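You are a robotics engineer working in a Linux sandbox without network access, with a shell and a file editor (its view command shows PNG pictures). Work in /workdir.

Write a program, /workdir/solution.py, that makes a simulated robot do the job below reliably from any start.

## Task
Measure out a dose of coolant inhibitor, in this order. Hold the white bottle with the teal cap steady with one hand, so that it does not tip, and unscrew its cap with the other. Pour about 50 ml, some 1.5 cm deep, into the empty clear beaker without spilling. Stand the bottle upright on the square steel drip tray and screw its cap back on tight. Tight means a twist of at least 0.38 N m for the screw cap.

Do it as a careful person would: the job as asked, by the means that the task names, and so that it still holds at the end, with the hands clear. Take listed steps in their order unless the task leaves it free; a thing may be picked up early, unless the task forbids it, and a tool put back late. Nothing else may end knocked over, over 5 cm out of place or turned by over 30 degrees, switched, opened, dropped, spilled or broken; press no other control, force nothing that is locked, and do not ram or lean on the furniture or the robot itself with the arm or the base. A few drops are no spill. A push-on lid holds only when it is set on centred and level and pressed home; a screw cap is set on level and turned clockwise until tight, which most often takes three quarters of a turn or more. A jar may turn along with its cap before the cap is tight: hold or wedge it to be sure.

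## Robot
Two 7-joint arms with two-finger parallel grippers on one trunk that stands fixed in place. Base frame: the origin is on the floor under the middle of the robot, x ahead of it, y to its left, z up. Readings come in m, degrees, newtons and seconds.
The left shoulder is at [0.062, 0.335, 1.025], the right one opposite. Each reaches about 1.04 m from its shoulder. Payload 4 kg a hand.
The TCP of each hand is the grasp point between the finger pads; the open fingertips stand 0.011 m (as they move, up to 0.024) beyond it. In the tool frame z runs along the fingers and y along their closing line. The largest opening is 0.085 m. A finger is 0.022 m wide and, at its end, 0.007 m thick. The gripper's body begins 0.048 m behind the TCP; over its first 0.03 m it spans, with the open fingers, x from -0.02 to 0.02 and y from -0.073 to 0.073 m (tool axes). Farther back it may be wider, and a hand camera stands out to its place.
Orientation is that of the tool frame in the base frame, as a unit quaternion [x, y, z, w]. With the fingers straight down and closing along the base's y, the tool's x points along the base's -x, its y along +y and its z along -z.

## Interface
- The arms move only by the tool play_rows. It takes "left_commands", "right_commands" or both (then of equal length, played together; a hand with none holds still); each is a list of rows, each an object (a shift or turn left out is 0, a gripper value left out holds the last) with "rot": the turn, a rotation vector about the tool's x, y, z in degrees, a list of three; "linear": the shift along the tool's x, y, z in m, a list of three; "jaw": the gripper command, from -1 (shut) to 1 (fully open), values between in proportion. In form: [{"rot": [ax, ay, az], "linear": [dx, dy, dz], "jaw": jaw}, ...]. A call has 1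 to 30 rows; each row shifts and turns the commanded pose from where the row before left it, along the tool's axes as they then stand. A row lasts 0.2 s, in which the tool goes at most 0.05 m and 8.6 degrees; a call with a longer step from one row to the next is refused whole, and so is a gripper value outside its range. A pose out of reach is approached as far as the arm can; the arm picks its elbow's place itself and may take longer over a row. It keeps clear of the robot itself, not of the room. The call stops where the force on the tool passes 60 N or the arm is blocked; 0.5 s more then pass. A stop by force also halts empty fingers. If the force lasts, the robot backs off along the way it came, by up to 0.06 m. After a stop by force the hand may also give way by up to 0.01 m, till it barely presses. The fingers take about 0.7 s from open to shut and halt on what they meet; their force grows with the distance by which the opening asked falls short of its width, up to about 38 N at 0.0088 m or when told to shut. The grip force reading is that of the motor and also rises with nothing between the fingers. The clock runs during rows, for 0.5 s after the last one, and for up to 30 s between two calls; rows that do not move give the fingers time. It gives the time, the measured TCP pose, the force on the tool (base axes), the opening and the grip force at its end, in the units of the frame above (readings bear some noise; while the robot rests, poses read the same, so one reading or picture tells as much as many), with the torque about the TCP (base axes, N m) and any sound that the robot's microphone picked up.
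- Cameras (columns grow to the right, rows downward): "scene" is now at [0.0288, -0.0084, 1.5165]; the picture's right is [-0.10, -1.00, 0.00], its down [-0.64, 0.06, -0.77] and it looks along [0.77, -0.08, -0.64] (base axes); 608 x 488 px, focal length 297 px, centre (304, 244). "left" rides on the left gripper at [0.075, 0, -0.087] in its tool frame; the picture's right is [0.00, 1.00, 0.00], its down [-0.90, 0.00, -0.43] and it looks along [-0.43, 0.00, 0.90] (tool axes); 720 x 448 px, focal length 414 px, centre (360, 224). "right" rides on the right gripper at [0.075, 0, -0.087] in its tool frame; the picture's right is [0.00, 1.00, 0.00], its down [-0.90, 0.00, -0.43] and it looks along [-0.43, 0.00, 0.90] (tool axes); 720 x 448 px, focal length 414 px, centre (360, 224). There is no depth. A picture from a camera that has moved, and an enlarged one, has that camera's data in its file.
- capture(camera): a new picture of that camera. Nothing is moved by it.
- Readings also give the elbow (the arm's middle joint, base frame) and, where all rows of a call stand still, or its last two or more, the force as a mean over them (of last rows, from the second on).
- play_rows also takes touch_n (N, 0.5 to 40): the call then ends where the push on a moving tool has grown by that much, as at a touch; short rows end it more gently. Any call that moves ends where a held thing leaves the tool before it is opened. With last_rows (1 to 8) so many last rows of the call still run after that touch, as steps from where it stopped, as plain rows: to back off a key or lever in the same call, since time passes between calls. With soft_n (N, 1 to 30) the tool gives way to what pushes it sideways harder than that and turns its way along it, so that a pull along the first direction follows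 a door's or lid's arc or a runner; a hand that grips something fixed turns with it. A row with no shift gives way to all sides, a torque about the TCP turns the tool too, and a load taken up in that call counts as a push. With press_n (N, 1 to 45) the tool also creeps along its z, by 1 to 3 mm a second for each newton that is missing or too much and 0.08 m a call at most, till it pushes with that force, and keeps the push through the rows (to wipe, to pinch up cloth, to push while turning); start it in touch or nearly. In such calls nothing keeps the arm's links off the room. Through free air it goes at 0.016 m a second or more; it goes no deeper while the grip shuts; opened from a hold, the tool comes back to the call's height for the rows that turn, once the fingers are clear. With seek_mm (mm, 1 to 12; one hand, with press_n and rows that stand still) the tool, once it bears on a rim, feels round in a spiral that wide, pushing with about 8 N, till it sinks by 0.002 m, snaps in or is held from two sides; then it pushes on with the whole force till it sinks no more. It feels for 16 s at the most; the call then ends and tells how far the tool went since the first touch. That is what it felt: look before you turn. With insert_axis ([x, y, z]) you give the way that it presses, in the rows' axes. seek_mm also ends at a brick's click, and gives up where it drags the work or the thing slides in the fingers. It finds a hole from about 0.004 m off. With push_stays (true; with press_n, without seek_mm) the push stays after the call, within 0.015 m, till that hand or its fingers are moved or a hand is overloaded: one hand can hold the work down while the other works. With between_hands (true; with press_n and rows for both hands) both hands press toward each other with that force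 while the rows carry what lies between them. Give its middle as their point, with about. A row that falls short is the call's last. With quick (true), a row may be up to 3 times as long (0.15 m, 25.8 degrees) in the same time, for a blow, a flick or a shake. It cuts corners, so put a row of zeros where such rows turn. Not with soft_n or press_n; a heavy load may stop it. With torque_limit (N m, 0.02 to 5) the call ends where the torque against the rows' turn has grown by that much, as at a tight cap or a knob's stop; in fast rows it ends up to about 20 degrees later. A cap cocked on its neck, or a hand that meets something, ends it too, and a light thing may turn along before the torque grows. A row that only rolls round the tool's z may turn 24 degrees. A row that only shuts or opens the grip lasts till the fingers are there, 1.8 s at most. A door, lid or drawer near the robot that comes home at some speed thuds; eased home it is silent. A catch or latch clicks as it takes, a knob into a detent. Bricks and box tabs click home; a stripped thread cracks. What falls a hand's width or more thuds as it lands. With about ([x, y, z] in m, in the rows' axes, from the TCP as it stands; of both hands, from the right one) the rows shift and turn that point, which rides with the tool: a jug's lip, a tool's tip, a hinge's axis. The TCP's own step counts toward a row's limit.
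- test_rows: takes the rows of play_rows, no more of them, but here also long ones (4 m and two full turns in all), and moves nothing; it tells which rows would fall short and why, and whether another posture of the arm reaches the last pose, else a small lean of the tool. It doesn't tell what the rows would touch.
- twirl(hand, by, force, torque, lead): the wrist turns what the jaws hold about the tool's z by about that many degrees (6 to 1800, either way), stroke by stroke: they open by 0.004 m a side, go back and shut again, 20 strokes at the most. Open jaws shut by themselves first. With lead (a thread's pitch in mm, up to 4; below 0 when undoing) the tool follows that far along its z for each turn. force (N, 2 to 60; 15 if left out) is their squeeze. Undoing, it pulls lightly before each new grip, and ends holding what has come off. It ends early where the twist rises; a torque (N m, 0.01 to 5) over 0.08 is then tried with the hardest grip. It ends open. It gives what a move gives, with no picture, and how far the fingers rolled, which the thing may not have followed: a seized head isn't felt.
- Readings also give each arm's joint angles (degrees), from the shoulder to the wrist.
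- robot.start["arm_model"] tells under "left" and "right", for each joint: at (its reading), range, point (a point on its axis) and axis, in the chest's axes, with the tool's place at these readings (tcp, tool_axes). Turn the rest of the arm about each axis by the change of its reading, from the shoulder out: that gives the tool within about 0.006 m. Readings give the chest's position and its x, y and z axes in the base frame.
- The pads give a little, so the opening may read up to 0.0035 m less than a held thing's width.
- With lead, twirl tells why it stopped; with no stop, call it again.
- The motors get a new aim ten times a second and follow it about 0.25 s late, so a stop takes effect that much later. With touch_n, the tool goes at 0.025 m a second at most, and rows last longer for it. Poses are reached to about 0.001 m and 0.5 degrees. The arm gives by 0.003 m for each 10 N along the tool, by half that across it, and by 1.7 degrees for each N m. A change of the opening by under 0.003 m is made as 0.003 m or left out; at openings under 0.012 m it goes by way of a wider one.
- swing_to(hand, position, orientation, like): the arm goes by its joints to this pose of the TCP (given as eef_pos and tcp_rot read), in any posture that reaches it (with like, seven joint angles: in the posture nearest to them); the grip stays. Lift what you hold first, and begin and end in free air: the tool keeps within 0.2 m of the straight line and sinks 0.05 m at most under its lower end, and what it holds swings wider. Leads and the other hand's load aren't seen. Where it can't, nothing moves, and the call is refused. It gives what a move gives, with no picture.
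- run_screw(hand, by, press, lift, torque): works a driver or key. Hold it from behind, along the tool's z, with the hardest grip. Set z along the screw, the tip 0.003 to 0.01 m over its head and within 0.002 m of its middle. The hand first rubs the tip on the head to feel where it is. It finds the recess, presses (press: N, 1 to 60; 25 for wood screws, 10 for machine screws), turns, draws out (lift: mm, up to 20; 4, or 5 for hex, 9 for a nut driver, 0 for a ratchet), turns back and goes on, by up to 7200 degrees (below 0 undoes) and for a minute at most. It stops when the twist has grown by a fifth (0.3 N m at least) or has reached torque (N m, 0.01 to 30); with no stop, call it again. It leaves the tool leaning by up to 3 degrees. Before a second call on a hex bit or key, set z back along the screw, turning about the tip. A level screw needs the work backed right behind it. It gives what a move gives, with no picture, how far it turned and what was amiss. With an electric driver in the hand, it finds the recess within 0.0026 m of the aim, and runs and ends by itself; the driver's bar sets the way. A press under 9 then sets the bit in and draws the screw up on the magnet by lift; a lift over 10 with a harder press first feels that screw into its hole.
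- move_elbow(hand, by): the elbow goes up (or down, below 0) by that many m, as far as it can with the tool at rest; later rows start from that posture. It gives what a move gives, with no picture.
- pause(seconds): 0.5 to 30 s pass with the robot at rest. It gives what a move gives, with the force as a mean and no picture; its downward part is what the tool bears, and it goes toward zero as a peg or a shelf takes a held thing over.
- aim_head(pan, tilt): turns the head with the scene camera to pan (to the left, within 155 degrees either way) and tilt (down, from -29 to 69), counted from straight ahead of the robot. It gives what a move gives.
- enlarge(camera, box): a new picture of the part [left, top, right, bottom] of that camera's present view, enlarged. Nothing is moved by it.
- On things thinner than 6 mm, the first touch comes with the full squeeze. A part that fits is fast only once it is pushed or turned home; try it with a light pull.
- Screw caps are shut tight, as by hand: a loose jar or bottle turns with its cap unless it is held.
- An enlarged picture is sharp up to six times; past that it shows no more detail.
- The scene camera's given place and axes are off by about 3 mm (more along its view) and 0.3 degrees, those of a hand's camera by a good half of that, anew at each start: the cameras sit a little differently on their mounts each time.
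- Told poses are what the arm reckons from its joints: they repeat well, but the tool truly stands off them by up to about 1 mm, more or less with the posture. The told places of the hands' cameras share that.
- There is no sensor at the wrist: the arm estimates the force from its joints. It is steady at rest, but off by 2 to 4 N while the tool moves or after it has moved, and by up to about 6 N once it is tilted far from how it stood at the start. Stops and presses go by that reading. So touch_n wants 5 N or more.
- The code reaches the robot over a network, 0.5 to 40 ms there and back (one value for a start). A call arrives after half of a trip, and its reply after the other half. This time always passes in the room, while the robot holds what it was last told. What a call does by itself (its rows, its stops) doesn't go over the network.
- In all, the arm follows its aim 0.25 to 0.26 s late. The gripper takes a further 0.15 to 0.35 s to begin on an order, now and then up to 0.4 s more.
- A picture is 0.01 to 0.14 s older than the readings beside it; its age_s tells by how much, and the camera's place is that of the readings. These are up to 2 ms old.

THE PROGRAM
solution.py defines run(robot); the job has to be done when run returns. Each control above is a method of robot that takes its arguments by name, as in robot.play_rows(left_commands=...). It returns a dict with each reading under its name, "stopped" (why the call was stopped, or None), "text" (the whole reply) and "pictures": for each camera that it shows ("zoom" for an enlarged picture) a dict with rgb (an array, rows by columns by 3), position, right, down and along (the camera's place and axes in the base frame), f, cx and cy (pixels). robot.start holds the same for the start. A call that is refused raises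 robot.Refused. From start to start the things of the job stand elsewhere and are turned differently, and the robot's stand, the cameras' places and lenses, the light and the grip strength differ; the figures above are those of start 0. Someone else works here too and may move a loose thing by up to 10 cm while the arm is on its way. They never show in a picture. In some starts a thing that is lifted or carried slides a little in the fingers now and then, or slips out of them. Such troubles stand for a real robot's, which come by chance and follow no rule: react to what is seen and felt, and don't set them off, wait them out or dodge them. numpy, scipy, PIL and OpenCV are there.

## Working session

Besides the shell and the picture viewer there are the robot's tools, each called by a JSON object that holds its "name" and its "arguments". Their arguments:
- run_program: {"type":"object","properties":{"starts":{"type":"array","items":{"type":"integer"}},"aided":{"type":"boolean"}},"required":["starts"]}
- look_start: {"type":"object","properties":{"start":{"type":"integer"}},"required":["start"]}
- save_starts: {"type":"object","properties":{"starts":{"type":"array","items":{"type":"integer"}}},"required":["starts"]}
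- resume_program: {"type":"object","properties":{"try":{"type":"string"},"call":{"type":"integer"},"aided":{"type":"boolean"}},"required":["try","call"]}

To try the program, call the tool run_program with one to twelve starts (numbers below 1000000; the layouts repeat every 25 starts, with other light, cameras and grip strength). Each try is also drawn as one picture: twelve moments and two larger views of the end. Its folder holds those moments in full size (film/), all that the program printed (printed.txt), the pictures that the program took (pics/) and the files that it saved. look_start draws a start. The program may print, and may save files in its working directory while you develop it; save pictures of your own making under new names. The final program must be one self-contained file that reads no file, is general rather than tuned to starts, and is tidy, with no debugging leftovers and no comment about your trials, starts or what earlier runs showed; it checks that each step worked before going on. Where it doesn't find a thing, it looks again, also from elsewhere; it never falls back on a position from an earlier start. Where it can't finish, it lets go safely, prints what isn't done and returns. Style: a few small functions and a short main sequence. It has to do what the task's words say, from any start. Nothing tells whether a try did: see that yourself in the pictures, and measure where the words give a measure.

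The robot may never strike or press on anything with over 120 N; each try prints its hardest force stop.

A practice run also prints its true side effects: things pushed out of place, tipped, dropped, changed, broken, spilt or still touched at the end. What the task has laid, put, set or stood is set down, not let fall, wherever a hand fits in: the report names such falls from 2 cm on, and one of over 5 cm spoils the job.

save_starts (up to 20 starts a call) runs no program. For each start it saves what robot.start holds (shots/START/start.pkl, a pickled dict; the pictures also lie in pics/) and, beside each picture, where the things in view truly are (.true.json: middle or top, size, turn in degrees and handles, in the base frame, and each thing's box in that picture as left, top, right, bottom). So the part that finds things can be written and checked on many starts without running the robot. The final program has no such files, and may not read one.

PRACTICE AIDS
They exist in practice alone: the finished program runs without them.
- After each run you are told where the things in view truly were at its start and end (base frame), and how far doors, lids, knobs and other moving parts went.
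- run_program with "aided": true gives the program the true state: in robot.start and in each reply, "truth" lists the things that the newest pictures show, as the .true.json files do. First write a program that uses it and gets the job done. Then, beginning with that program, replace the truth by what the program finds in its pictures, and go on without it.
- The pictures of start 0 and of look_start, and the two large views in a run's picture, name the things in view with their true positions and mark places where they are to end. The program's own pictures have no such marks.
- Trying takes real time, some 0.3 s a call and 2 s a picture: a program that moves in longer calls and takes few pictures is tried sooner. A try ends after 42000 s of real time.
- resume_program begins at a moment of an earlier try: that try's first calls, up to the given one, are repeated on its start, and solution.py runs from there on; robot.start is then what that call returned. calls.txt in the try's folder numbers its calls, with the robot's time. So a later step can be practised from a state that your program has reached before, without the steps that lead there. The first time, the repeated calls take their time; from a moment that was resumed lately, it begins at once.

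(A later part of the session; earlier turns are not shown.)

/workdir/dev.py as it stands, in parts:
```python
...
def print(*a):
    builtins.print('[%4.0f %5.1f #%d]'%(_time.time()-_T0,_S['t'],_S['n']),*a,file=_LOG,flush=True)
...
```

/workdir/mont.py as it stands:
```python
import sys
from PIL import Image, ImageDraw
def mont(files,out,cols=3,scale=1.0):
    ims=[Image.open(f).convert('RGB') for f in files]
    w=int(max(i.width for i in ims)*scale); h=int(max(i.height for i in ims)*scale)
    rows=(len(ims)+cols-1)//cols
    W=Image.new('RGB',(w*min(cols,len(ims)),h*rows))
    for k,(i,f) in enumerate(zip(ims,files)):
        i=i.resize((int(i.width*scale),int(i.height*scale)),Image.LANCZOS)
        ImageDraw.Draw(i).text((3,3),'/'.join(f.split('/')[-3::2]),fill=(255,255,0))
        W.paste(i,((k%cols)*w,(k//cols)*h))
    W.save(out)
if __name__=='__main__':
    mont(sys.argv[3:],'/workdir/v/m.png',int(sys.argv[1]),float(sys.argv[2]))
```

{"name": "run_program", "arguments": {"starts": [2,3,4,5,7,8,9,10,12,17,20,22], "aided": true}}

```text
start 2: the program ran to its end; ended at 194 s after 160 calls; force stops 0; side effects: none; picture: runs/014_start2/film.png
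truly, at the start (base frame, m): inhibitor bottle middle [0.646, -0.027, 0.945], turned -105.0 degrees; clean beaker middle [0.702, -0.312, 0.908], turned -56.0 degrees; screw cap middle [0.646, -0.027, 1.025], turned -105.0 degrees
truly, at the end (base frame, m): inhibitor bottle middle [0.64, 0.315, 0.953], turned -90.0 degrees; clean beaker middle [0.702, -0.312, 0.908], turned -56.0 degrees; drip tray top [0.66, 0.339, 0.867], turned -67.0 degrees; screw cap middle [0.64, 0.315, 1.033], turned 33.0 degrees; drip tray middle [0.66, 0.339, 0.869], turned -67.0 degrees; relay middle [0.9, 0.28, 0.887], turned -90.0 degrees; relay middle [0.9, 0.205, 0.887], turned -82.0 degrees; relay middle [0.9, 0.13, 0.887], turned -74.0 degrees; fuse middle [0.87, 0.034, 0.876], turned -90.0 degrees; power lead middle [0.88, 0.46, 0.868], turned -90.0 degrees
truly, parts that move: relay tester test button slides from 0 (shut) to 4 (open) mm: -0 at the start, -0 to -0 on the way, -0 at the end; relay tester volts dial turns from 0 (shut) to 140 (open) degrees: 0 at the start, 0 to 0 on the way, 0 at the end; relay tester power switch turns from 0 (shut) to 50 (open) degrees: -0 at the start, -0 to -0 on the way, -0 at the end; fuse tester power switch turns from 0 (shut) to 50 (open) degrees: -0 at the start, -0 to -0 on the way, -0 at the end; fuse tester test button slides from 0 (shut) to 4 (open) mm: -0 at the start, -0 to -0 on the way, -0 at the end; marker printer power switch turns from 0 (shut) to 50 (open) degrees: -0 at the start, -0 to -0 on the way, -0 at the end; marker printer print button slides from 0 (shut) to 4 (open) mm: -0 at the start, -0 to -0 on the way, -0 at the end

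start 3: the program ran to its end; ended at 235 s after 187 calls; force stops 0; side effects: none; picture: runs/014_start3/film.png
truly, at the start (base frame, m): inhibitor bottle middle [0.765, -0.038, 0.945], turned 49.0 degrees; clean beaker middle [0.66, -0.249, 0.908], turned 11.0 degrees; drip tray top [0.774, 0.362, 0.867], turned -100.0 degrees
truly, at the end (base frame, m): inhibitor bottle middle [0.745, 0.345, 0.953], turned 83.0 degrees; clean beaker middle [0.66, -0.249, 0.908], turned 11.0 degrees; drip tray top [0.774, 0.362, 0.867], turned -100.0 degrees; screw cap middle [0.745, 0.345, 1.033], turned -148.0 degrees; drip tray middle [0.774, 0.362, 0.869], turned -100.0 degrees; relay middle [0.95, 0.28, 0.887], turned -90.0 degrees; relay middle [0.95, 0.205, 0.887], turned -82.0 degrees; power lead middle [0.93, 0.46, 0.868], turned -90.0 degrees; power lead middle [1.0, 0.46, 0.868], turned -90.0 degrees; relay tester power switch middle [1.084, 0.188, 0.912], turned to -0.0 degrees (shut 0.0, open 50.0)
truly, parts that move: relay tester test button slides from 0 (shut) to 4 (open) mm: -0 at the start, -0 to -0 on the way, -0 at the end; fuse tester power switch turns from 0 (shut) to 50 (open) degrees: -0 at the start, -0 to -0 on the way, -0 at the end; relay tester volts dial turns from 0 (shut) to 140 (open) degrees: 0 at the start, 0 to 0 on the way, 0 at the end; relay tester power switch turns from 0 (shut) to 50 (open) degrees: -0 at the start, -0 to -0 on the way, -0 at the end; lug press ram slides from 0 (shut) to 80 (open) mm: -0 at the start, -0 to -0 on the way, -0 at the end

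start 4: the program ran to its end; ended at 181 s after 149 calls; force stops 0; side effects: none; picture: runs/014_start4/film.png
truly, at the start (base frame, m): inhibitor bottle middle [0.656, 0.005, 0.945], turned 46.0 degrees; clean beaker middle [0.778, -0.108, 0.908], turned -144.0 degrees; drip tray top [0.74, 0.333, 0.867], turned 34.0 degrees; screw cap middle [0.656, 0.005, 1.025], turned 46.0 degrees
truly, at the end (base frame, m): inhibitor bottle middle [0.714, 0.309, 0.953], turned 59.0 degrees; clean beaker middle [0.778, -0.108, 0.908], turned -144.0 degrees; drip tray top [0.74, 0.333, 0.867], turned 34.0 degrees; screw cap middle [0.714, 0.309, 1.036], turned 93.0 degrees; drip tray middle [0.74, 0.333, 0.869], turned 34.0 degrees; relay middle [0.95, 0.255, 0.887], turned -82.0 degrees; relay middle [0.95, 0.18, 0.887], turned -74.0 degrees; relay middle [0.95, 0.33, 0.887], turned -90.0 degrees; power lead middle [0.93, 0.51, 0.868], turned -90.0 degrees; fuse middle [0.99, 0.017, 0.874], turned -90.0 degrees; relay tester power switch middle [1.084, 0.238, 0.912], turned to -0.0 degrees (shut 0.0, open 50.0)
truly, parts that move: relay tester test button slides from 0 (shut) to 4 (open) mm: -0 at the start, -0 to -0 on the way, -0 at the end; fuse tester power switch turns from 0 (shut) to 50 (open) degrees: -0 at the start, -0 to -0 on the way, -0 at the end; fuse tester test button slides from 0 (shut) to 4 (open) mm: -0 at the start, -0 to -0 on the way, -0 at the end; relay tester volts dial turns from 0 (shut) to 140 (open) degrees: 0 at the start, 0 to 0 on the way, 0 at the end; marker printer power switch turns from 0 (shut) to 50 (open) degrees: -0 at the start, -0 to -0 on the way, -0 at the end; relay tester power switch turns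 from 0 (shut) to 50 (open) degrees: -0 at the start, -0 to -0 on the way, -0 at the end

start 5: the program ran to its end; ended at 230 s after 186 calls; force stops 0; side effects: none; picture: runs/014_start5/film.png
truly, at the start (base frame, m): inhibitor bottle middle [0.761, -0.105, 0.945], turned -154.0 degrees; clean beaker middle [0.71, -0.479, 0.908], turned 91.0 degrees; drip tray top [0.659, 0.185, 0.867], turned -46.0 degrees; screw cap middle [0.761, -0.105, 1.025], turned -154.0 degrees; drip tray middle [0.659, 0.185, 0.869], turned -46.0 degrees
truly, at the end (base frame, m): inhibitor bottle middle [0.634, 0.161, 0.953], turned -138.0 degrees; drip tray top [0.659, 0.185, 0.867], turned -46.0 degrees; screw cap middle [0.634, 0.161, 1.033], turned -23.0 degrees; drip tray middle [0.659, 0.185, 0.869], turned -46.0 degrees; relay middle [0.9, 0.13, 0.887], turned -74.0 degrees; relay middle [0.9, 0.205, 0.887], turned -82.0 degrees; fuse middle [0.87, -0.054, 0.876], turned -90.0 degrees; relay middle [0.9, 0.28, 0.887], turned -90.0 degrees; fuse middle [0.94, -0.054, 0.874], turned -90.0 degrees
truly, parts that move: fuse tester power switch turns from 0 (shut) to 50 (open) degrees: -0 at the start, -0 to -0 on the way, -0 at the end; fuse tester test button slides from 0 (shut) to 4 (open) mm: -0 at the start, -0 to -0 on the way, -0 at the end; relay tester test button slides from 0 (shut) to 4 (open) mm: -0 at the start, -0 to -0 on the way, -0 at the end; relay tester volts dial turns from 0 (shut) to 140 (open) degrees: 0 at the start, 0 to 0 on the way, 0 at the end; relay tester power switch turns from 0 (shut) to 50 (open) degrees: -0 at the start, -0 to -0 on the way, -0 at the end; marker printer power switch turns from 0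 (shut) to 50 (open) degrees: -0 at the start, -0 to -0 on the way, -0 at the end; marker printer print button slides from 0 (shut) to 4 (open) mm: -0 at the start, -0 to -0 on the way, -0 at the end

start 7: the program ran to its end; ended at 208 s after 176 calls; force stops 0; side effects: none; picture: runs/014_start7/film.png
truly, at the start (base frame, m): inhibitor bottle middle [0.66, -0.143, 0.945], turned -85.0 degrees; clean beaker middle [0.767, -0.024, 0.908], turned -160.0 degrees; drip tray top [0.707, 0.169, 0.867], turned 121.0 degrees; screw cap middle [0.66, -0.143, 1.025], turned -85.0 degrees
truly, at the end (base frame, m): inhibitor bottle middle [0.673, 0.146, 0.953], turned -76.0 degrees; clean beaker middle [0.767, -0.024, 0.908], turned -160.0 degrees; drip tray top [0.707, 0.169, 0.867], turned 121.0 degrees; screw cap middle [0.673, 0.146, 1.033], turned 39.0 degrees; drip tray middle [0.707, 0.169, 0.869], turned 121.0 degrees; fuse middle [0.92, -0.031, 0.876], turned -90.0 degrees; relay middle [0.95, 0.13, 0.887], turned -74.0 degrees; relay middle [0.95, 0.205, 0.887], turned -82.0 degrees; relay middle [0.95, 0.28, 0.887], turned -90.0 degrees; fuse middle [0.99, -0.031, 0.874], turned -90.0 degrees
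truly, parts that move: fuse tester power switch turns from 0 (shut) to 50 (open) degrees: -0 at the start, -0 to -0 on the way, -0 at the end; relay tester test button slides from 0 (shut) to 4 (open) mm: -0 at the start, -0 to -0 on the way, -0 at the end; relay tester volts dial turns from 0 (shut) to 140 (open) degrees: 0 at the start, 0 to 0 on the way, 0 at the end; relay tester power switch turns from 0 (shut) to 50 (open) degrees: -0 at the start, -0 to -0 on the way, -0 at the end; fuse tester test button slides from 0 (shut) to 4 (open) mm: -0 at the start, -0 to -0 on the way, -0 at the end

start 8: the program ran to its end; ended at 201 s after 178 calls; force stops 0; side effects: none; picture: runs/014_start8/film.png
truly, at the start (base frame, m): inhibitor bottle middle [0.684, -0.185, 0.945], turned -56.0 degrees; clean beaker middle [0.582, -0.308, 0.908], turned 91.0 degrees; drip tray top [0.652, 0.088, 0.867], turned 132.0 degrees; screw cap middle [0.684, -0.185, 1.025], turned -56.0 degrees; drip tray middle [0.652, 0.088, 0.869], turned 132.0 degrees
truly, at the end (base frame, m): inhibitor bottle middle [0.618, 0.061, 0.953], turned -2.0 degrees; clean beaker middle [0.582, -0.308, 0.908], turned 91.0 degrees; drip tray top [0.652, 0.088, 0.867], turned 132.0 degrees; screw cap middle [0.618, 0.061, 1.036], turned 22.0 degrees; drip tray middle [0.652, 0.088, 0.869], turned 132.0 degrees; fuse middle [0.87, -0.083, 0.876], turned -90.0 degrees; relay middle [0.9, 0.08, 0.887], turned -74.0 degrees; relay middle [0.9, 0.155, 0.887], turned -82.0 degrees; fuse middle [0.94, -0.083, 0.874], turned -90.0 degrees
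truly, parts that move: fuse tester power switch turns from 0 (shut) to 50 (open) degrees: -0 at the start, -0 to -0 on the way, -0 at the end; relay tester test button slides from 0 (shut) to 4 (open) mm: -0 at the start, -0 to -0 on the way, -0 at the end; relay tester volts dial turns from 0 (shut) to 140 (open) degrees: 0 at the start, 0 to 0 on the way, 0 at the end; relay tester power switch turns from 0 (shut) to 50 (open) degrees: -0 at the start, -0 to -0 on the way, -0 at the end

start 9: the program ran to its end; ended at 209 s after 175 calls; force stops 0; side effects: none; picture: runs/014_start9/film.png
truly, at the start (base frame, m): inhibitor bottle middle [0.825, 0.032, 0.945], turned -174.0 degrees; clean beaker middle [0.733, -0.325, 0.908], turned -10.0 degrees; drip tray top [0.699, 0.237, 0.867], turned -167.0 degrees
truly, at the end (base frame, m): inhibitor bottle middle [0.663, 0.207, 0.953], turned -153.0 degrees; drip tray top [0.699, 0.237, 0.867], turned -167.0 degrees; screw cap middle [0.663, 0.207, 1.033], turned -36.0 degrees; drip tray middle [0.699, 0.237, 0.869], turned -167.0 degrees; relay middle [0.95, 0.18, 0.887], turned -74.0 degrees; fuse middle [0.92, 0.0, 0.876], turned -90.0 degrees; relay middle [0.95, 0.255, 0.887], turned -82.0 degrees; relay middle [0.95, 0.33, 0.887], turned -90.0 degrees
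truly, parts that move: relay tester test button slides from 0 (shut) to 4 (open) mm: -0 at the start, -0 to -0 on the way, -0 at the end; fuse tester power switch turns from 0 (shut) to 50 (open) degrees: -0 at the start, -0 to -0 on the way, -0 at the end; relay tester volts dial turns from 0 (shut) to 140 (open) degrees: 0 at the start, 0 to 0 on the way, 0 at the end; fuse tester test button slides from 0 (shut) to 4 (open) mm: -0 at the start, -0 to -0 on the way, -0 at the end; relay tester power switch turns from 0 (shut) to 50 (open) degrees: -0 at the start, -0 to -0 on the way, -0 at the end; marker printer power switch turns from 0 (shut) to 50 (open) degrees: -0 at the start, -0 to -0 on the way, -0 at the end; marker printer print button slides from 0 (shut) to 4 (open) mm: -0 at the start, -0 to -0 on the way, -0 at the end

start 10: the program ran to its end; ended at 240 s after 180 calls; force stops 0; side effects: none; picture: runs/014_start10/film.png
truly, at the start (base frame, m): inhibitor bottle middle [0.758, -0.074, 0.945], turned -13.0 degrees; clean beaker middle [0.634, -0.321, 0.908], turned -81.0 degrees; drip tray top [0.709, 0.302, 0.867], turned -16.0 degrees; screw cap middle [0.758, -0.074, 1.025], turned -13.0 degrees
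truly, at the end (base frame, m): inhibitor bottle middle [0.69, 0.277, 0.953], turned 5.0 degrees; clean beaker middle [0.634, -0.321, 0.908], turned -81.0 degrees; drip tray top [0.709, 0.302, 0.867], turned -16.0 degrees; screw cap middle [0.69, 0.277, 1.033], turned 128.0 degrees; drip tray middle [0.709, 0.302, 0.869], turned -16.0 degrees; relay middle [0.95, 0.205, 0.887], turned -82.0 degrees; relay middle [0.95, 0.28, 0.887], turned -90.0 degrees; relay middle [0.95, 0.13, 0.887], turned -74.0 degrees; fuse middle [0.956, 0.0, 0.874], turned -90.0 degrees; power lead middle [0.93, 0.46, 0.868], turned -90.0 degrees
truly, parts that move: fuse tester power switch turns from 0 (shut) to 50 (open) degrees: -0 at the start, -0 to -0 on the way, -0 at the end; relay tester test button slides from 0 (shut) to 4 (open) mm: -0 at the start, -0 to -0 on the way, -0 at the end; relay tester volts dial turns from 0 (shut) to 140 (open) degrees: 0 at the start, 0 to 0 on the way, 0 at the end; fuse tester test button slides from 0 (shut) to 4 (open) mm: -0 at the start, -0 to -0 on the way, -0 at the end; relay tester power switch turns from 0 (shut) to 50 (open) degrees: -0 at the start, -0 to -0 on the way, -0 at the end

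start 12: the program ran to its end; ended at 234 s after 181 calls; force stops 0; side effects: none; picture: runs/014_start12/film.png
truly, at the start (base frame, m): inhibitor bottle middle [0.752, -0.122, 0.945], turned 6.0 degrees; clean beaker middle [0.871, -0.066, 0.908], turned -141.0 degrees; drip tray top [0.79, 0.182, 0.867], turned 113.0 degrees; screw cap middle [0.752, -0.122, 1.025], turned 6.0 degrees
truly, at the end (base frame, m): inhibitor bottle middle [0.772, 0.155, 0.953], turned 22.0 degrees; clean beaker middle [0.871, -0.066, 0.908], turned -141.0 degrees; drip tray top [0.79, 0.182, 0.867], turned 113.0 degrees; screw cap middle [0.772, 0.155, 1.033], turned 143.0 degrees; drip tray middle [0.79, 0.182, 0.869], turned 113.0 degrees; relay middle [1.0, 0.13, 0.887], turned -74.0 degrees; relay middle [1.0, 0.205, 0.887], turned -82.0 degrees; fuse middle [0.97, -0.052, 0.876], turned -90.0 degrees; relay middle [1.0, 0.28, 0.887], turned -90.0 degrees; fuse middle [1.04, -0.052, 0.874], turned -90.0 degrees; relay tester volts dial middle [1.137, 0.11, 0.92], turned to 0.0 degrees (shut 0.0, open 140.0)
truly, parts that move: fuse tester power switch turns from 0 (shut) to 50 (open) degrees: -0 at the start, -0 to -0 on the way, -0 at the end; relay tester test button slides from 0 (shut) to 4 (open) mm: -0 at the start, -0 to -0 on the way, -0 at the end; fuse tester test button slides from 0 (shut) to 4 (open) mm: -0 at the start, -0 to -0 on the way, -0 at the end; relay tester volts dial turns from 0 (shut) to 140 (open) degrees: 0 at the start, 0 to 0 on the way, 0 at the end; relay tester power switch turns from 0 (shut) to 50 (open) degrees: -0 at the start, -0 to -0 on the way, -0 at the end

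start 17: the program ran to its end; ended at 207 s after 160 calls; force stops 0; side effects: none; picture: runs/014_start17/film.png
truly, at the start (base frame, m): inhibitor bottle middle [0.619, 0.198, 0.945], turned 136.0 degrees; clean beaker middle [0.604, -0.262, 0.908], turned 114.0 degrees; drip tray top [0.673, 0.482, 0.867], turned -133.0 degrees; screw cap middle [0.619, 0.198, 1.025], turned 136.0 degrees
truly, at the end (base frame, m): inhibitor bottle middle [0.656, 0.457, 0.953], turned 144.0 degrees; clean beaker middle [0.604, -0.262, 0.908], turned 114.0 degrees; drip tray top [0.673, 0.482, 0.867], turned -133.0 degrees; screw cap middle [0.656, 0.457, 1.033], turned -88.0 degrees; drip tray middle [0.673, 0.482, 0.869], turned -133.0 degrees; power lead middle [0.88, 0.51, 0.868], turned -90.0 degrees; power lead middle [0.95, 0.51, 0.868], turned -90.0 degrees
truly, parts that move: relay tester volts dial turns from 0 (shut) to 140 (open) degrees: 0 at the start, 0 to 0 on the way, 0 at the end; relay tester power switch turns from 0 (shut) to 50 (open) degrees: -0 at the start, -0 to -0 on the way, -0 at the end; relay tester test button slides from 0 (shut) to 4 (open) mm: -0 at the start, -0 to -0 on the way, -0 at the end; lug press ram slides from 0 (shut) to 80 (open) mm: -0 at the start, -0 to -0 on the way, -0 at the end

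start 20: the program ran to its end; ended at 211 s after 176 calls; force stops 0; side effects: none; picture: runs/014_start20/film.png
truly, at the start (base frame, m): inhibitor bottle middle [0.756, 0.174, 0.945], turned 171.0 degrees; clean beaker middle [0.742, 0.004, 0.908], turned -131.0 degrees; drip tray top [0.642, 0.377, 0.867], turned 172.0 degrees
truly, at the end (base frame, m): inhibitor bottle middle [0.632, 0.36, 0.953], turned -146.0 degrees; clean beaker middle [0.742, 0.004, 0.908], turned -131.0 degrees; drip tray top [0.642, 0.377, 0.867], turned 172.0 degrees; screw cap middle [0.632, 0.36, 1.033], turned -51.0 degrees; drip tray middle [0.642, 0.377, 0.869], turned 172.0 degrees; relay middle [0.9, 0.28, 0.887], turned -90.0 degrees; relay middle [0.9, 0.205, 0.887], turned -82.0 degrees; relay middle [0.9, 0.13, 0.887], turned -74.0 degrees; power lead middle [0.88, 0.46, 0.868], turned -90.0 degrees; fuse middle [0.87, 0.032, 0.876], turned -90.0 degrees
truly, parts that move: relay tester volts dial turns from 0 (shut) to 140 (open) degrees: 0 at the start, 0 to 0 on the way, 0 at the end; relay tester power switch turns from 0 (shut) to 50 (open) degrees: -0 at the start, -0 to -0 on the way, -0 at the end; relay tester test button slides from 0 (shut) to 4 (open) mm: -0 at the start, -0 to -0 on the way, -0 at the end; fuse tester power switch turns from 0 (shut) to 50 (open) degrees: -0 at the start, -0 to -0 on the way, -0 at the end; fuse tester test button slides from 0 (shut) to 4 (open) mm: -0 at the start, -0 to -0 on the way, -0 at the end

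start 22: the program ran to its end; ended at 260 s after 199 calls; force stops 0; side effects: none; picture: runs/014_start22/film.png
truly, at the start (base frame, m): inhibitor bottle middle [0.65, -0.198, 0.945], turned 134.0 degrees; clean beaker middle [0.719, -0.492, 0.908], turned -81.0 degrees; drip tray top [0.687, 0.129, 0.867], turned 66.0 degrees; screw cap middle [0.65, -0.198, 1.025], turned 134.0 degrees; drip tray middle [0.687, 0.129, 0.869], turned 66.0 degrees
truly, at the end (base frame, m): inhibitor bottle middle [0.658, 0.102, 0.953], turned 148.0 degrees; screw cap middle [0.658, 0.102, 1.033], turned -91.0 degrees; drip tray middle [0.687, 0.129, 0.869], turned 67.0 degrees; relay middle [0.9, 0.08, 0.887], turned -74.0 degrees; fuse middle [0.87, -0.094, 0.876], turned -90.0 degrees; relay middle [0.9, 0.155, 0.887], turned -82.0 degrees; relay middle [0.9, 0.23, 0.887], turned -90.0 degrees; fuse middle [0.94, -0.094, 0.874], turned -90.0 degrees
truly, parts that move: fuse tester power switch turns from 0 (shut) to 50 (open) degrees: -0 at the start, -0 to -0 on the way, -0 at the end; relay tester test button slides from 0 (shut) to 4 (open) mm: -0 at the start, -0 to -0 on the way, -0 at the end; fuse tester test button slides from 0 (shut) to 4 (open) mm: -0 at the start, -0 to -0 on the way, -0 at the end; relay tester volts dial turns from 0 (shut) to 140 (open) degrees: 0 at the start, 0 to 0 on the way, 0 at the end; relay tester power switch turns from 0 (shut) to 50 (open) degrees: -0 at the start, -0 to -0 on the way, -0 at the end; marker printer power switch turns from 0 (shut) to 50 (open) degrees: -0 at the start, -0 to -0 on the way, -0 at the end; marker printer print button slides from 0 (shut) to 4 (open) mm: -0 at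 the start, -0 to -0 on the way, -0 at the end
```

```bash
cd /workdir
for s in 4 8; do echo "--- $s"; sed -n '/== screw/,$p' runs/014_start$s/log.txt | cut -c1-220; done; for d in runs/014_*; do echo "$d $(grep -E 'line_up' $d/log.txt | cut -c1-30) | $(grep liquid_depth $d/log.txt | awk '{printf "%s%s@%d ", $(NF-4), ($(NF-2)=="True"?"w":""), $NF+.5}' | sed 's/0.0@[0-9]* //g') | $(grep -E 'The dose' $d/log.txt | cut -c1-22) | $(tail -1 $d/log.txt | cut -c1-14)"; done
```

```text
--- 4
[1151 143.5 #123] == screw the cap on tight
[1151 143.5 #124] stroke_ends [-50.  46.]
[1171 148.1 #127] fit_cap [670.0, 264.0, 901.0] q0.85 moved [-1.1, -1.6, -0.8] err [-0.1, -0.5, 2.4]
[1171 148.1 #127] fit_neck [713.0, 310.0, 867.0] q0.96 moved [-0.2, 1.9, 0.0] err [-0.5, 1.0, -1.0]
[1188 152.3 #129]    ! play_rows stopped in row 8 (left hand): the force on the tool changed by as much as was asked; the commanded pose now li []
[1196 154.6 #132] fit_cap [672.0, 266.0, 901.0] q0.85 moved [0.6, -0.5, 0.0] err [-0.8, 0.1, 2.3]
[1196 154.6 #132] fit_neck [713.0, 310.0, 867.0] q0.96 moved [-0.5, 2.4, 0.0] err [-0.8, 0.5, -1.0]
[1211 158.6 #134]    ! play_rows stopped in row 8 (left hand): the force on the tool changed by as much as was asked; the commanded pose now li []
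[1222 160.9 #137] fit_cap [673.0, 265.0, 902.0] q0.85 moved [0.6, 0.0, 0.0] err [-0.4, 0.5, 1.9]
[1222 160.9 #137] fit_neck [713.0, 310.0, 867.0] q0.96 moved [-0.2, 2.1, 0.0] err [-0.5, 0.2, -1.0]
[1236 164.8 #139]    ! play_rows stopped in row 7 (left hand): the force on the tool changed by as much as was asked; the commanded pose now li []
[1249 167.2 #142] fit_cap [672.0, 264.0, 901.0] q0.82 moved [-0.3, -0.7, -0.4] err [-0.3, -0.6, 2.1]
[1249 167.2 #142] fit_neck [714.0, 310.0, 867.0] q0.97 moved [-0.1, 2.0, 0.0] err [-0.4, 0.1, -1.0]
[1262 171.2 #144]    ! play_rows stopped in row 8 (left hand): the force on the tool changed by as much as was asked; the commanded pose now li []
[1265 172.3 #145] seat_cap RAISED Unfinished('the cap does not go onto the neck')
[1265 172.3 #145] Stopped, as the cap does not go onto the neck. Not done: screw the cap on tight.
--- 8
[1495 162.5 #152] == screw the cap on tight
[1495 162.5 #153] stroke_ends [-74.  22.]
[1515 168.1 #156] fit_cap [557.0, 37.0, 905.0] q0.83 moved [-3.8, -1.0, 3.0] err [-0.1, -0.3, 2.0]
[1515 168.1 #156] fit_neck [619.0, 61.0, 867.0] q0.94 moved [3.8, 1.6, 0.0] err [1.2, 0.5, -1.0]
[1526 172.0 #158]    ! play_rows stopped in row 7 (left hand): the force on the tool changed by as much as was asked; the commanded pose now li []
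[1532 174.2 #161] fit_cap [560.0, 37.0, 902.0] q0.85 moved [0.2, -0.7, 0.2] err [-0.1, 0.2, 1.9]
[1532 174.2 #161] fit_neck [619.0, 61.0, 867.0] q0.95 moved [3.5, 1.3, 0.0] err [0.9, 0.1, -1.0]
[1542 178.1 #163]    ! play_rows stopped in row 7 (left hand): the force on the tool changed by as much as was asked; the commanded pose now li []
[1548 180.4 #166] fit_cap [560.0, 38.0, 902.0] q0.85 moved [-0.9, 0.6, -0.0] err [-0.4, 0.4, 1.7]
[1548 180.4 #166] fit_neck [619.0, 61.0, 867.0] q0.95 moved [3.8, 1.5, 0.0] err [1.2, 0.4, -1.0]
[1557 184.2 #168]    ! play_rows stopped in row 7 (left hand): the force on the tool changed by as much as was asked; the commanded pose now li []
[1564 186.6 #171] fit_cap [559.0, 37.0, 902.0] q0.85 moved [0.1, 0.0, 0.1] err [-0.2, 0.3, 1.7]
[1564 186.6 #171] fit_neck [619.0, 61.0, 867.0] q0.95 moved [3.9, 1.5, 0.0] err [1.3, 0.4, -1.0]
[1571 190.3 #173]    ! play_rows stopped in row 7 (left hand): the force on the tool changed by as much as was asked; the commanded pose now li []
[1573 191.4 #174] seat_cap RAISED Unfinished('the cap does not go onto the neck')
[1573 191.4 #174] Stopped, as the cap does not go onto the neck. Not done: screw the cap on tight.
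runs/014_start10 [ 315 134.2 #87] line_up az 0  | 0.0w@88 9.0w@89 14.0w@89 15.5w@50  | [1201 156.5 #134] The  |           cap-
runs/014_start12 [ 330 133.3 #85] line_up az 0  | 0.0w@86 0.0w@87 7.5w@88 11.5w@88 15.0w@88 16.5w@50  | [1449 156.8 #134] The  |           cap-
runs/014_start17 [ 208  95.0 #63] line_up az 0  | 0.0w@88 0.0w@89 16.0w@90 17.5w@50  | [1123 117.1 #110] The  |           cap-
runs/014_start2 [ 204  94.2 #63] line_up az 0  | 0.0w@86 0.0w@87 0.0w@88 10.5w@89 17.0w@89 17.5w@50  | [1191 117.1 #112] The  |           cap-
runs/014_start20 [ 234 104.5 #65] line_up az 0  | 0.0w@68 0.0w@69 0.0w@70 0.0w@71 0.0w@72 0.0w@73 0.0w@74 0.0w@75 0.0w@76 0.0w@77 0.0w@78 0.0w@79 0.0w@80 0.0w@81 0.0w@82 0.0w@83 0.0w@84 0.0w@85 0.0w@86 0.0w@87 0.0w@88 0.0w@89 12.0w@90 16.5w@50  | [1513 134.3 #132] The  |           cap-
runs/014_start22 [ 285 118.6 #84] line_up az 0  | 0.0w@86 0.0w@87 7.0w@88 8.0w@88 14.5w@88 14.5w@50  | [1467 146.4 #133] The  |           cap-
runs/014_start3 [ 282 127.2 #87] line_up az 0  | 0.0w@86 0.0w@87 8.5w@88 12.0w@88 14.5w@50  | [1312 148.9 #134] The  |           cap-
runs/014_start4 [ 231 102.7 #64] line_up az 0  | 0.0w@86 0.0w@87 0.0w@88 12.0w@89 14.5w@50  | [1091 126.2 #111] The  | [1265 172.3 #1
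runs/014_start5 [ 290 126.2 #87] line_up az 0  | 0.0w@88 0.0w@89 8.5w@90 11.5w@90 14.0w@90 15.5w@50  | [1253 150.5 #138] The  |           cap-
runs/014_start7 [ 243 108.0 #80] line_up az 0  | 0.0w@86 0.0w@87 9.0w@88 11.0w@88 16.5w@88 17.5w@50  | [1357 132.0 #129] The  |           cap-
runs/014_start8 [ 290 123.8 #88] line_up az 10 | 0.0w@84 0.0w@85 0.0w@86 0.0w@87 11.0w@88 16.5w@88 18.5w@50  | [1444 146.6 #137] The  | [1573 191.4 #1
runs/014_start9 [ 246 108.9 #81] line_up az 0  | 0.0w@84 0.0w@85 0.0w@86 11.0w@87 13.5w@87 16.0w@50  | [1254 131.1 #128] The  |           cap-
```

```bash
cd /workdir && python - <<'E'
import json,glob
for d in sorted(glob.glob('runs/014_*')):
    out=[]
    for l in open(d+'/truth.jsonl'):
        t=json.loads(l)
        for x in t['truth']:
            if x['name']=='screw cap' and 'tilt' in x and t['cam']=='left' and x['centre'][2]>1.05: out.append((t['n'],x['tilt']))
    print(d,out)
E
ls runs/014_start8/pics/*left.png | tail -5; grep -hE "grip_is_good|MOVED|RAISED|left the|no reach|sound" runs/014_*/log.txt | cut -c1-150 | awk '{$1="";print}' | head -60; python mont.py 2 1.0 $(ls runs/014_start8/pics/*left.png | tail -5 | head -2) $(ls runs/014_start4/pics/*left.png | tail -5 | head -2)
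```

```text
runs/014_start10 [(70, 0), (152, 2)]
runs/014_start12 [(69, 0), (153, 0)]
runs/014_start17 [(49, 0), (127, 7), (132, 7)]
runs/014_start2 [(49, 0), (132, 0)]
runs/014_start20 [(48, 0), (148, 1)]
runs/014_start22 [(67, 0), (166, 0)]
runs/014_start3 [(71, 0), (154, 0), (159, 0)]
runs/014_start4 [(48, 0), (127, 5), (132, 5), (137, 5), (142, 8)]
runs/014_start5 [(70, 0), (158, 0)]
runs/014_start7 [(66, 2), (148, 1)]
runs/014_start8 [(70, 1), (156, 5), (161, 5), (166, 6), (171, 6)]
runs/014_start9 [(67, 1), (147, 0)]
runs/014_start8/pics/084_left.png
runs/014_start8/pics/178_left.png
runs/014_start8/pics/183_left.png
runs/014_start8/pics/189_left.png
runs/014_start8/pics/195_left.png
 108 50.9 #36] grip_is_good False slide [2.2, 0.4, -15.8] lean -4.8 err [0.4, -0.2, -0.3]
 267 116.0 #73] grip_is_good True slide [2.5, -0.3, -11.6] lean -0.2 err [-0.2, -0.5, -1.1]
 272 118.0 #75] grip_is_good True slide [3.4, -0.1, -11.6] lean -0.7 err [0.1, -0.7, -0.1]
 278 119.7 #77] grip_is_good True slide [2.6, -0.2, -11.8] lean -0.2 err [0.0, -0.4, -0.3]
 307 131.1 #84] grip_is_good True slide [3.7, 0.4, -11.6] lean -0.7 err [0.5, 0.3, -0.8]
 165.2 #141] grip_is_good False slide [3.3, -0.6, -18.4] lean -2.9 err [1.0, -0.1, -0.3]
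 175 82.7 #52] grip_is_good True slide [0.4, -0.4, -13.7] lean 0.4 err [2.0, 2.0, 0.2]
 180 84.8 #54] grip_is_good True slide [-0.1, -0.1, -13.5] lean 0.7 err [1.4, 2.3, 0.8]
 185 86.5 #56] grip_is_good True slide [3.5, 0.0, -13.9] lean -1.1 err [2.1, 2.9, 0.1]
 201 92.4 #60] grip_is_good False slide [3.5, 0.0, -13.9] lean -1.1 err [4.9, -0.2, 4.0]
 127.0 #117] grip_is_good False slide [3.5, 0.0, -13.9] lean -1.1 err [2.7, 7.0, 11.7]
 180 82.0 #51] grip_is_good True slide [0.2, 0.3, 1.1] lean 0.2 err [-0.2, -0.5, 1.0]
 190 85.6 #55] grip_is_good True slide [-0.1, 0.3, 1.1] lean 0.4 err [-0.3, -0.1, 1.1]
 227 101.3 #62] grip_is_good True slide [1.1, -0.6, -5.3] lean -4.1 err [-0.5, -1.3, 1.0]
 140.2 #138] grip_is_good False slide [1.1, -0.6, -5.3] lean -4.1 err [2.8, 3.6, 13.3]
 241 102.8 #70] grip_is_good True slide [1.0, -0.4, -10.8] lean 0.2 err [0.9, 0.6, 0.6]
 247 104.7 #72] grip_is_good True slide [3.0, -0.4, -10.6] lean -0.7 err [1.2, 1.0, 0.6]
 253 106.4 #74] grip_is_good True slide [1.9, -0.4, -10.9] lean -0.2 err [0.7, 0.7, 0.2]
 278 116.0 #81] grip_is_good False slide [17.5, -0.7, -11.0] lean -11.0 err [3.2, -1.1, 5.1]
 155.9 #140] grip_is_good False slide [17.5, -0.7, -11.0] lean -11.0 err [7.4, 7.9, 14.1]
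 93 47.2 #34] grip_is_good True slide [1.3, 0.4, -5.8] lean -2.7 err [1.1, 0.4, -0.1]
 96 48.7 #36] grip_is_good True slide [0.5, 0.4, -6.3] lean -2.3 err [0.4, 1.0, -0.5]
 245 111.4 #74] grip_is_good True slide [1.2, -0.4, 2.7] lean 0.2 err [0.3, -1.1, -0.1]
 248 112.8 #76] grip_is_good True slide [1.0, -0.2, 2.6] lean 0.2 err [0.0, -1.0, -0.6]
 252 114.5 #78] grip_is_good True slide [1.1, -0.2, 3.0] lean 0.2 err [-0.2, -0.4, 0.1]
 275 124.9 #84] grip_is_good True slide [5.0, -0.4, -4.6] lean -3.4 err [1.2, -1.1, 0.6]
 157.3 #141] grip_is_good True slide [4.0, -0.1, -11.0] lean -5.2 err [-0.1, -1.1, 0.3]
 158.8 #143] grip_is_good True slide [4.7, -0.3, -11.1] lean -5.4 err [0.2, -0.6, -0.1]
 133.2 #117] grip_is_good False slide [-0.9, -0.6, 0.0] lean 0.5 err [3.5, 4.2, 24.2]
 172.3 #145] seat_cap RAISED Unfinished('the cap does not go onto the neck')
 136.2 #135] grip_is_good True slide [2.0, 0.4, -3.1] lean -2.9 err [-0.3, -0.6, 0.0]
 138.0 #137] grip_is_good True slide [0.9, 0.4, -3.5] lean -2.1 err [-1.0, -0.1, -0.1]
 100 46.0 #35] grip_is_good True slide [1.7, 0.7, -2.7] lean -2.0 err [-3.4, -0.2, -0.5]
 276 117.8 #82] (no reach)
 283 121.3 #85] grip_is_good True slide [1.4, -0.4, -2.7] lean -1.3 err [-3.7, -0.4, 0.1]
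 153.9 #143] grip_is_good True slide [1.4, 0.0, -5.6] lean -2.3 err [-3.1, -1.5, 0.7]
 155.7 #145] grip_is_good True slide [1.6, -0.1, -5.7] lean -2.3 err [-3.2, -1.2, 0.1]
 191.4 #174] seat_cap RAISED Unfinished('the cap does not go onto the neck')
 138.6 #134] grip_is_good True slide [2.7, -0.1, -4.6] lean -3.6 err [0.0, -0.8, -0.9]
 140.4 #136] grip_is_good True slide [2.7, -0.1, -4.7] lean -3.6 err [0.1, 0.0, -0.4]
```

View /workdir/v/m.png

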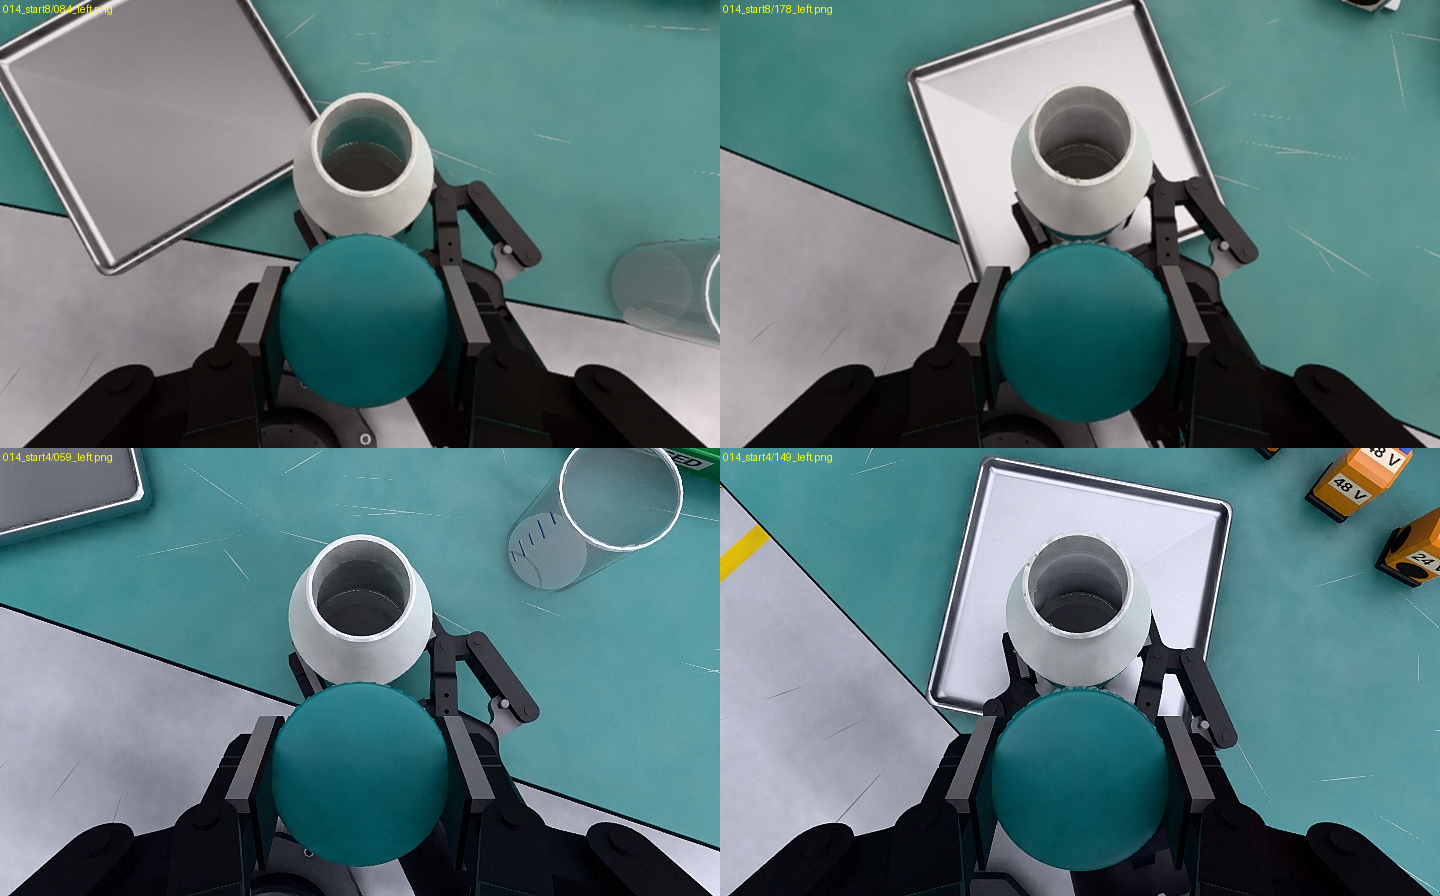

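```bash
cd /workdir && for s in 10 12 17 20 4 22 3; do echo "--- $s"; grep -E "grip_is_good|== (bring|pour|stand|screw|unscrew)|lower|line_up|trim|close_in|The dose|fit_held" runs/014_start$s/log.txt | sed 's/^\[ *[0-9]* */[/' | cut -c1-105; done
```

```text
--- 10
[28.7 #21] close_in True r [760.3, -75.8, 859.4] az34.9 F[0.2, 2.4, -1.8] T[-0.05, 0.09, -0.26] w0.0651 q
[28.7 #21] == bring it in reach of both hands
[50.9 #36] grip_is_good False slide [2.2, 0.4, -15.8] lean -4.8 err [0.4, -0.2, -0.3]
[57.7 #37] lower True dz -0.8
[61.8 #42] close_in True r [669.7, 29.7, 859.8] az45.1 F[-0.6, 2.3, -1.1] T[-0.12, 0.19, -0.33] w0.0651 q
[61.8 #42] == unscrew the cap
[114.3 #71] == pour the dose
[116.0 #73] grip_is_good True slide [2.5, -0.3, -11.6] lean -0.2 err [-0.2, -0.5, -1.1]
[118.0 #75] grip_is_good True slide [3.4, -0.1, -11.6] lean -0.7 err [0.1, -0.7, -0.1]
[119.7 #77] grip_is_good True slide [2.6, -0.2, -11.8] lean -0.2 err [0.0, -0.4, -0.3]
[131.1 #84] grip_is_good True slide [3.7, 0.4, -11.6] lean -0.7 err [0.5, 0.3, -0.8]
[131.1 #85] trim_head [0.0, 0.0, 0.0]
[134.2 #87] line_up az 0 r [637.5, -461.7, 997.2] az0.2 F[-0.6, 2.1, -3.8] T[-0.04, 0.04, -0.26] w0.0655 
[156.5 #134] The dose stands 16 mm deep.
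[156.5 #134] == stand the bottle on the tray
[165.2 #141] grip_is_good False slide [3.3, -0.6, -18.4] lean -2.9 err [1.0, -0.1, -0.3]
[173.0 #143] lower True dz 0.3
[177.0 #148] close_in True r [689.5, 276.2, 866.7] az59.9 F[0.1, 1.7, -1.6] T[0.01, 0.14, -0.2] w0.0651 q
[177.0 #148] == screw the cap on tight
--- 12
[28.2 #18] close_in True r [755.6, -122.0, 860.0] az30.1 F[-1.4, -3.2, -2.3] T[0.03, -0.21, 0.51] w0.0651
[28.2 #18] == bring it in reach of both hands
[53.4 #36] lower True dz 0.3
[57.7 #41] close_in True r [699.5, 30.4, 859.0] az45.1 F[-0.3, -1.3, -1.3] T[0.13, 0.0, 0.35] w0.0651 q[0
[57.7 #41] == unscrew the cap
[111.3 #70] == pour the dose
[130.8 #83] trim_head [0.0, 0.0, 0.0]
[133.3 #85] line_up az 0 r [880.0, -207.8, 997.5] az0.1 F[-0.2, -0.7, -5.2] T[-0.02, -0.1, 0.22] w0.0651 
[156.8 #134] The dose stands 16 mm deep.
[156.8 #134] == stand the bottle on the tray
[167.2 #144] lower True dz 0.4
[171.0 #149] close_in True r [771.4, 157.5, 867.1] az50.0 F[-0.5, -1.6, -1.1] T[0.12, 0.15, 0.33] w0.0651
[171.0 #149] == screw the cap on tight
--- 17
[30.9 #21] close_in True r [621.1, 200.8, 860.1] az60.2 F[-0.9, -2.3, -2.9] T[0.62, -0.37, 0.11] w0.0653 
[30.9 #21] == bring it in reach of both hands
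[30.9 #21] == unscrew the cap
[81.0 #50] == pour the dose
[82.7 #52] grip_is_good True slide [0.4, -0.4, -13.7] lean 0.4 err [2.0, 2.0, 0.2]
[84.8 #54] grip_is_good True slide [-0.1, -0.1, -13.5] lean 0.7 err [1.4, 2.3, 0.8]
[86.5 #56] grip_is_good True slide [3.5, 0.0, -13.9] lean -1.1 err [2.1, 2.9, 0.1]
[92.4 #60] fit_held_bottle q0.47
[92.4 #60] grip_is_good False slide [3.5, 0.0, -13.9] lean -1.1 err [4.9, -0.2, 4.0]
[92.4 #61] trim_head [0.0, 0.0, 0.0]
[95.0 #63] line_up az 0 r [606.3, -397.2, 996.7] az0.3 F[-2.4, -2.5, -8.3] T[0.18, -0.93, 0.25] w0.0653 q
[117.1 #110] The dose stands 18 mm deep.
[117.1 #110] == stand the bottle on the tray
[127.0 #117] fit_held_bottle q0.24
[127.0 #117] grip_is_good False slide [3.5, 0.0, -13.9] lean -1.1 err [2.7, 7.0, 11.7]
[133.9 #118] lower True dz 13.9
[139.6 #123] close_in True r [656.4, 459.5, 865.5] az69.7 F[0.2, -1.5, -2.5] T[0.41, -0.1, 0.22] w0.0653 
[139.6 #123] == screw the cap on tight
--- 20
[29.4 #20] close_in True r [755.4, 174.5, 861.0] az29.9 F[-1.1, 4.5, -2.9] T[-0.19, -0.22, -0.76] w0.0668
[29.4 #20] == bring it in reach of both hands
[29.4 #20] == unscrew the cap
[80.3 #49] == pour the dose
[82.0 #51] grip_is_good True slide [0.2, 0.3, 1.1] lean 0.2 err [-0.2, -0.5, 1.0]
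[85.6 #55] grip_is_good True slide [-0.1, 0.3, 1.1] lean 0.4 err [-0.3, -0.1, 1.1]
[101.3 #62] grip_is_good True slide [1.1, -0.6, -5.3] lean -4.1 err [-0.5, -1.3, 1.0]
[101.3 #63] trim_head [-2.5, -0.3, -4.8]
[104.5 #65] line_up az 0 r [744.7, -133.5, 997.3] az-0.1 F[-3.8, 2.5, -7.5] T[-0.29, -0.73, -0.4] w0.0652
[134.3 #132] The dose stands 16 mm deep.
[134.3 #132] == stand the bottle on the tray
[140.2 #138] fit_held_bottle q0.26
[140.2 #138] grip_is_good False slide [1.1, -0.6, -5.3] lean -4.1 err [2.8, 3.6, 13.3]
[147.1 #139] lower True dz 16.0
[151.1 #144] close_in True r [629.5, 357.9, 867.2] az65.0 F[2.4, 7.5, -3.0] T[0.2, -0.07, -0.31] w0.0656 
[151.1 #144] == screw the cap on tight
--- 4
[30.0 #20] close_in True r [654.7, 2.0, 860.1] az45.0 F[1.7, -0.6, -1.0] T[0.09, 0.41, 0.48] w0.0652 q[-1
[30.0 #20] == bring it in reach of both hands
[30.0 #20] == unscrew the cap
[82.5 #49] == pour the dose
[100.3 #62] trim_head [2.0, 2.0, 3.3]
[102.7 #64] line_up az 0 r [779.2, -244.4, 998.8] az-0.2 F[1.9, 2.0, -4.3] T[-0.21, -0.04, -0.14] w0.0652
[126.2 #111] The dose stands 14 mm deep.
[126.2 #111] == stand the bottle on the tray
[133.2 #117] fit_held_bottle q0.25
[133.2 #117] grip_is_good False slide [-0.9, -0.6, 0.0] lean 0.5 err [3.5, 4.2, 24.2]
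[139.5 #118] lower True dz 27.8
[143.5 #123] close_in True r [713.7, 308.1, 867.1] az59.9 F[0.2, 1.7, -0.6] T[-0.1, 0.49, 0.4] w0.0652 q[
[143.5 #123] == screw the cap on tight
--- 22
[28.8 #19] close_in True r [652.1, -198.2, 860.6] az29.8 F[0.3, -1.0, 0.4] T[-0.13, -0.26, -0.28] w0.0651
[28.8 #19] == bring it in reach of both hands
[42.6 #34] lower True dz 0.7
[46.6 #39] close_in True r [649.5, -19.4, 860.5] az44.9 F[-0.4, -1.7, 1.7] T[0.19, -0.18, -0.08] w0.0651 
[46.6 #39] == unscrew the cap
[101.0 #68] == pour the dose
[102.8 #70] grip_is_good True slide [1.0, -0.4, -10.8] lean 0.2 err [0.9, 0.6, 0.6]
[104.7 #72] grip_is_good True slide [3.0, -0.4, -10.6] lean -0.7 err [1.2, 1.0, 0.6]
[106.4 #74] grip_is_good True slide [1.9, -0.4, -10.9] lean -0.2 err [0.7, 0.7, 0.2]
[116.0 #81] fit_held_bottle q0.52
[116.0 #81] grip_is_good False slide [17.5, -0.7, -11.0] lean -11.0 err [3.2, -1.1, 5.1]
[116.0 #82] trim_head [0.0, 0.0, 0.0]
[118.6 #84] line_up az 0 r [720.8, -627.4, 997.6] az-0.1 F[0.1, -1.6, -2.3] T[0.06, -0.2, -0.46] w0.0657 
[146.4 #133] The dose stands 14 mm deep.
[146.4 #133] == stand the bottle on the tray
[155.9 #140] fit_held_bottle q0.28
[155.9 #140] grip_is_good False slide [17.5, -0.7, -11.0] lean -11.0 err [7.4, 7.9, 14.1]
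[162.8 #141] lower True dz 16.1
[164.9 #144] close_in False r [662.0, 109.4, 866.6] az50.1 F[0.3, -0.4, -2.1] T[0.21, -0.43, 0.02] w0.085
[188.4 #162] close_in True r [657.4, 102.9, 868.4] az49.7 F[0.3, -0.1, -0.7] T[0.03, -0.42, -0.16] w0.065
[188.4 #162] == screw the cap on tight
--- 3
[28.1 #20] close_in True r [767.3, -38.6, 859.5] az30.2 F[-0.8, -1.7, -1.2] T[0.19, -0.25, 0.54] w0.0664 
[28.1 #20] == bring it in reach of both hands
[47.2 #34] grip_is_good True slide [1.3, 0.4, -5.8] lean -2.7 err [1.1, 0.4, -0.1]
[48.7 #36] grip_is_good True slide [0.5, 0.4, -6.3] lean -2.3 err [0.4, 1.0, -0.5]
[52.1 #38] lower True dz -0.7
[56.0 #43] close_in True r [669.6, 29.9, 860.1] az45.1 F[-1.0, -0.7, -1.1] T[0.16, -0.12, 0.16] w0.0652 q
[56.0 #43] == unscrew the cap
[109.7 #72] == pour the dose
[111.4 #74] grip_is_good True slide [1.2, -0.4, 2.7] lean 0.2 err [0.3, -1.1, -0.1]
[112.8 #76] grip_is_good True slide [1.0, -0.2, 2.6] lean 0.2 err [0.0, -1.0, -0.6]
[114.5 #78] grip_is_good True slide [1.1, -0.2, 3.0] lean 0.2 err [-0.2, -0.4, 0.1]
[124.9 #84] grip_is_good True slide [5.0, -0.4, -4.6] lean -3.4 err [1.2, -1.1, 0.6]
[124.9 #85] trim_head [2.1, -9.1, 10.4]
[127.2 #87] line_up az 0 r [661.5, -381.8, 997.9] az0.1 F[-0.4, -1.1, -4.2] T[-0.06, -0.2, 0.58] w0.0652 
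[148.9 #134] The dose stands 15 mm deep.
[148.9 #134] == stand the bottle on the tray
[157.3 #141] grip_is_good True slide [4.0, -0.1, -11.0] lean -5.2 err [-0.1, -1.1, 0.3]
[158.8 #143] grip_is_good True slide [4.7, -0.3, -11.1] lean -5.4 err [0.2, -0.6, -0.1]
[162.4 #145] lower True dz 0.7
[167.8 #150] close_in True r [744.4, 346.1, 867.9] az60.0 F[-3.1, -2.1, -1.0] T[0.33, -0.2, -0.09] w0.065
[167.8 #150] == screw the cap on tight
```

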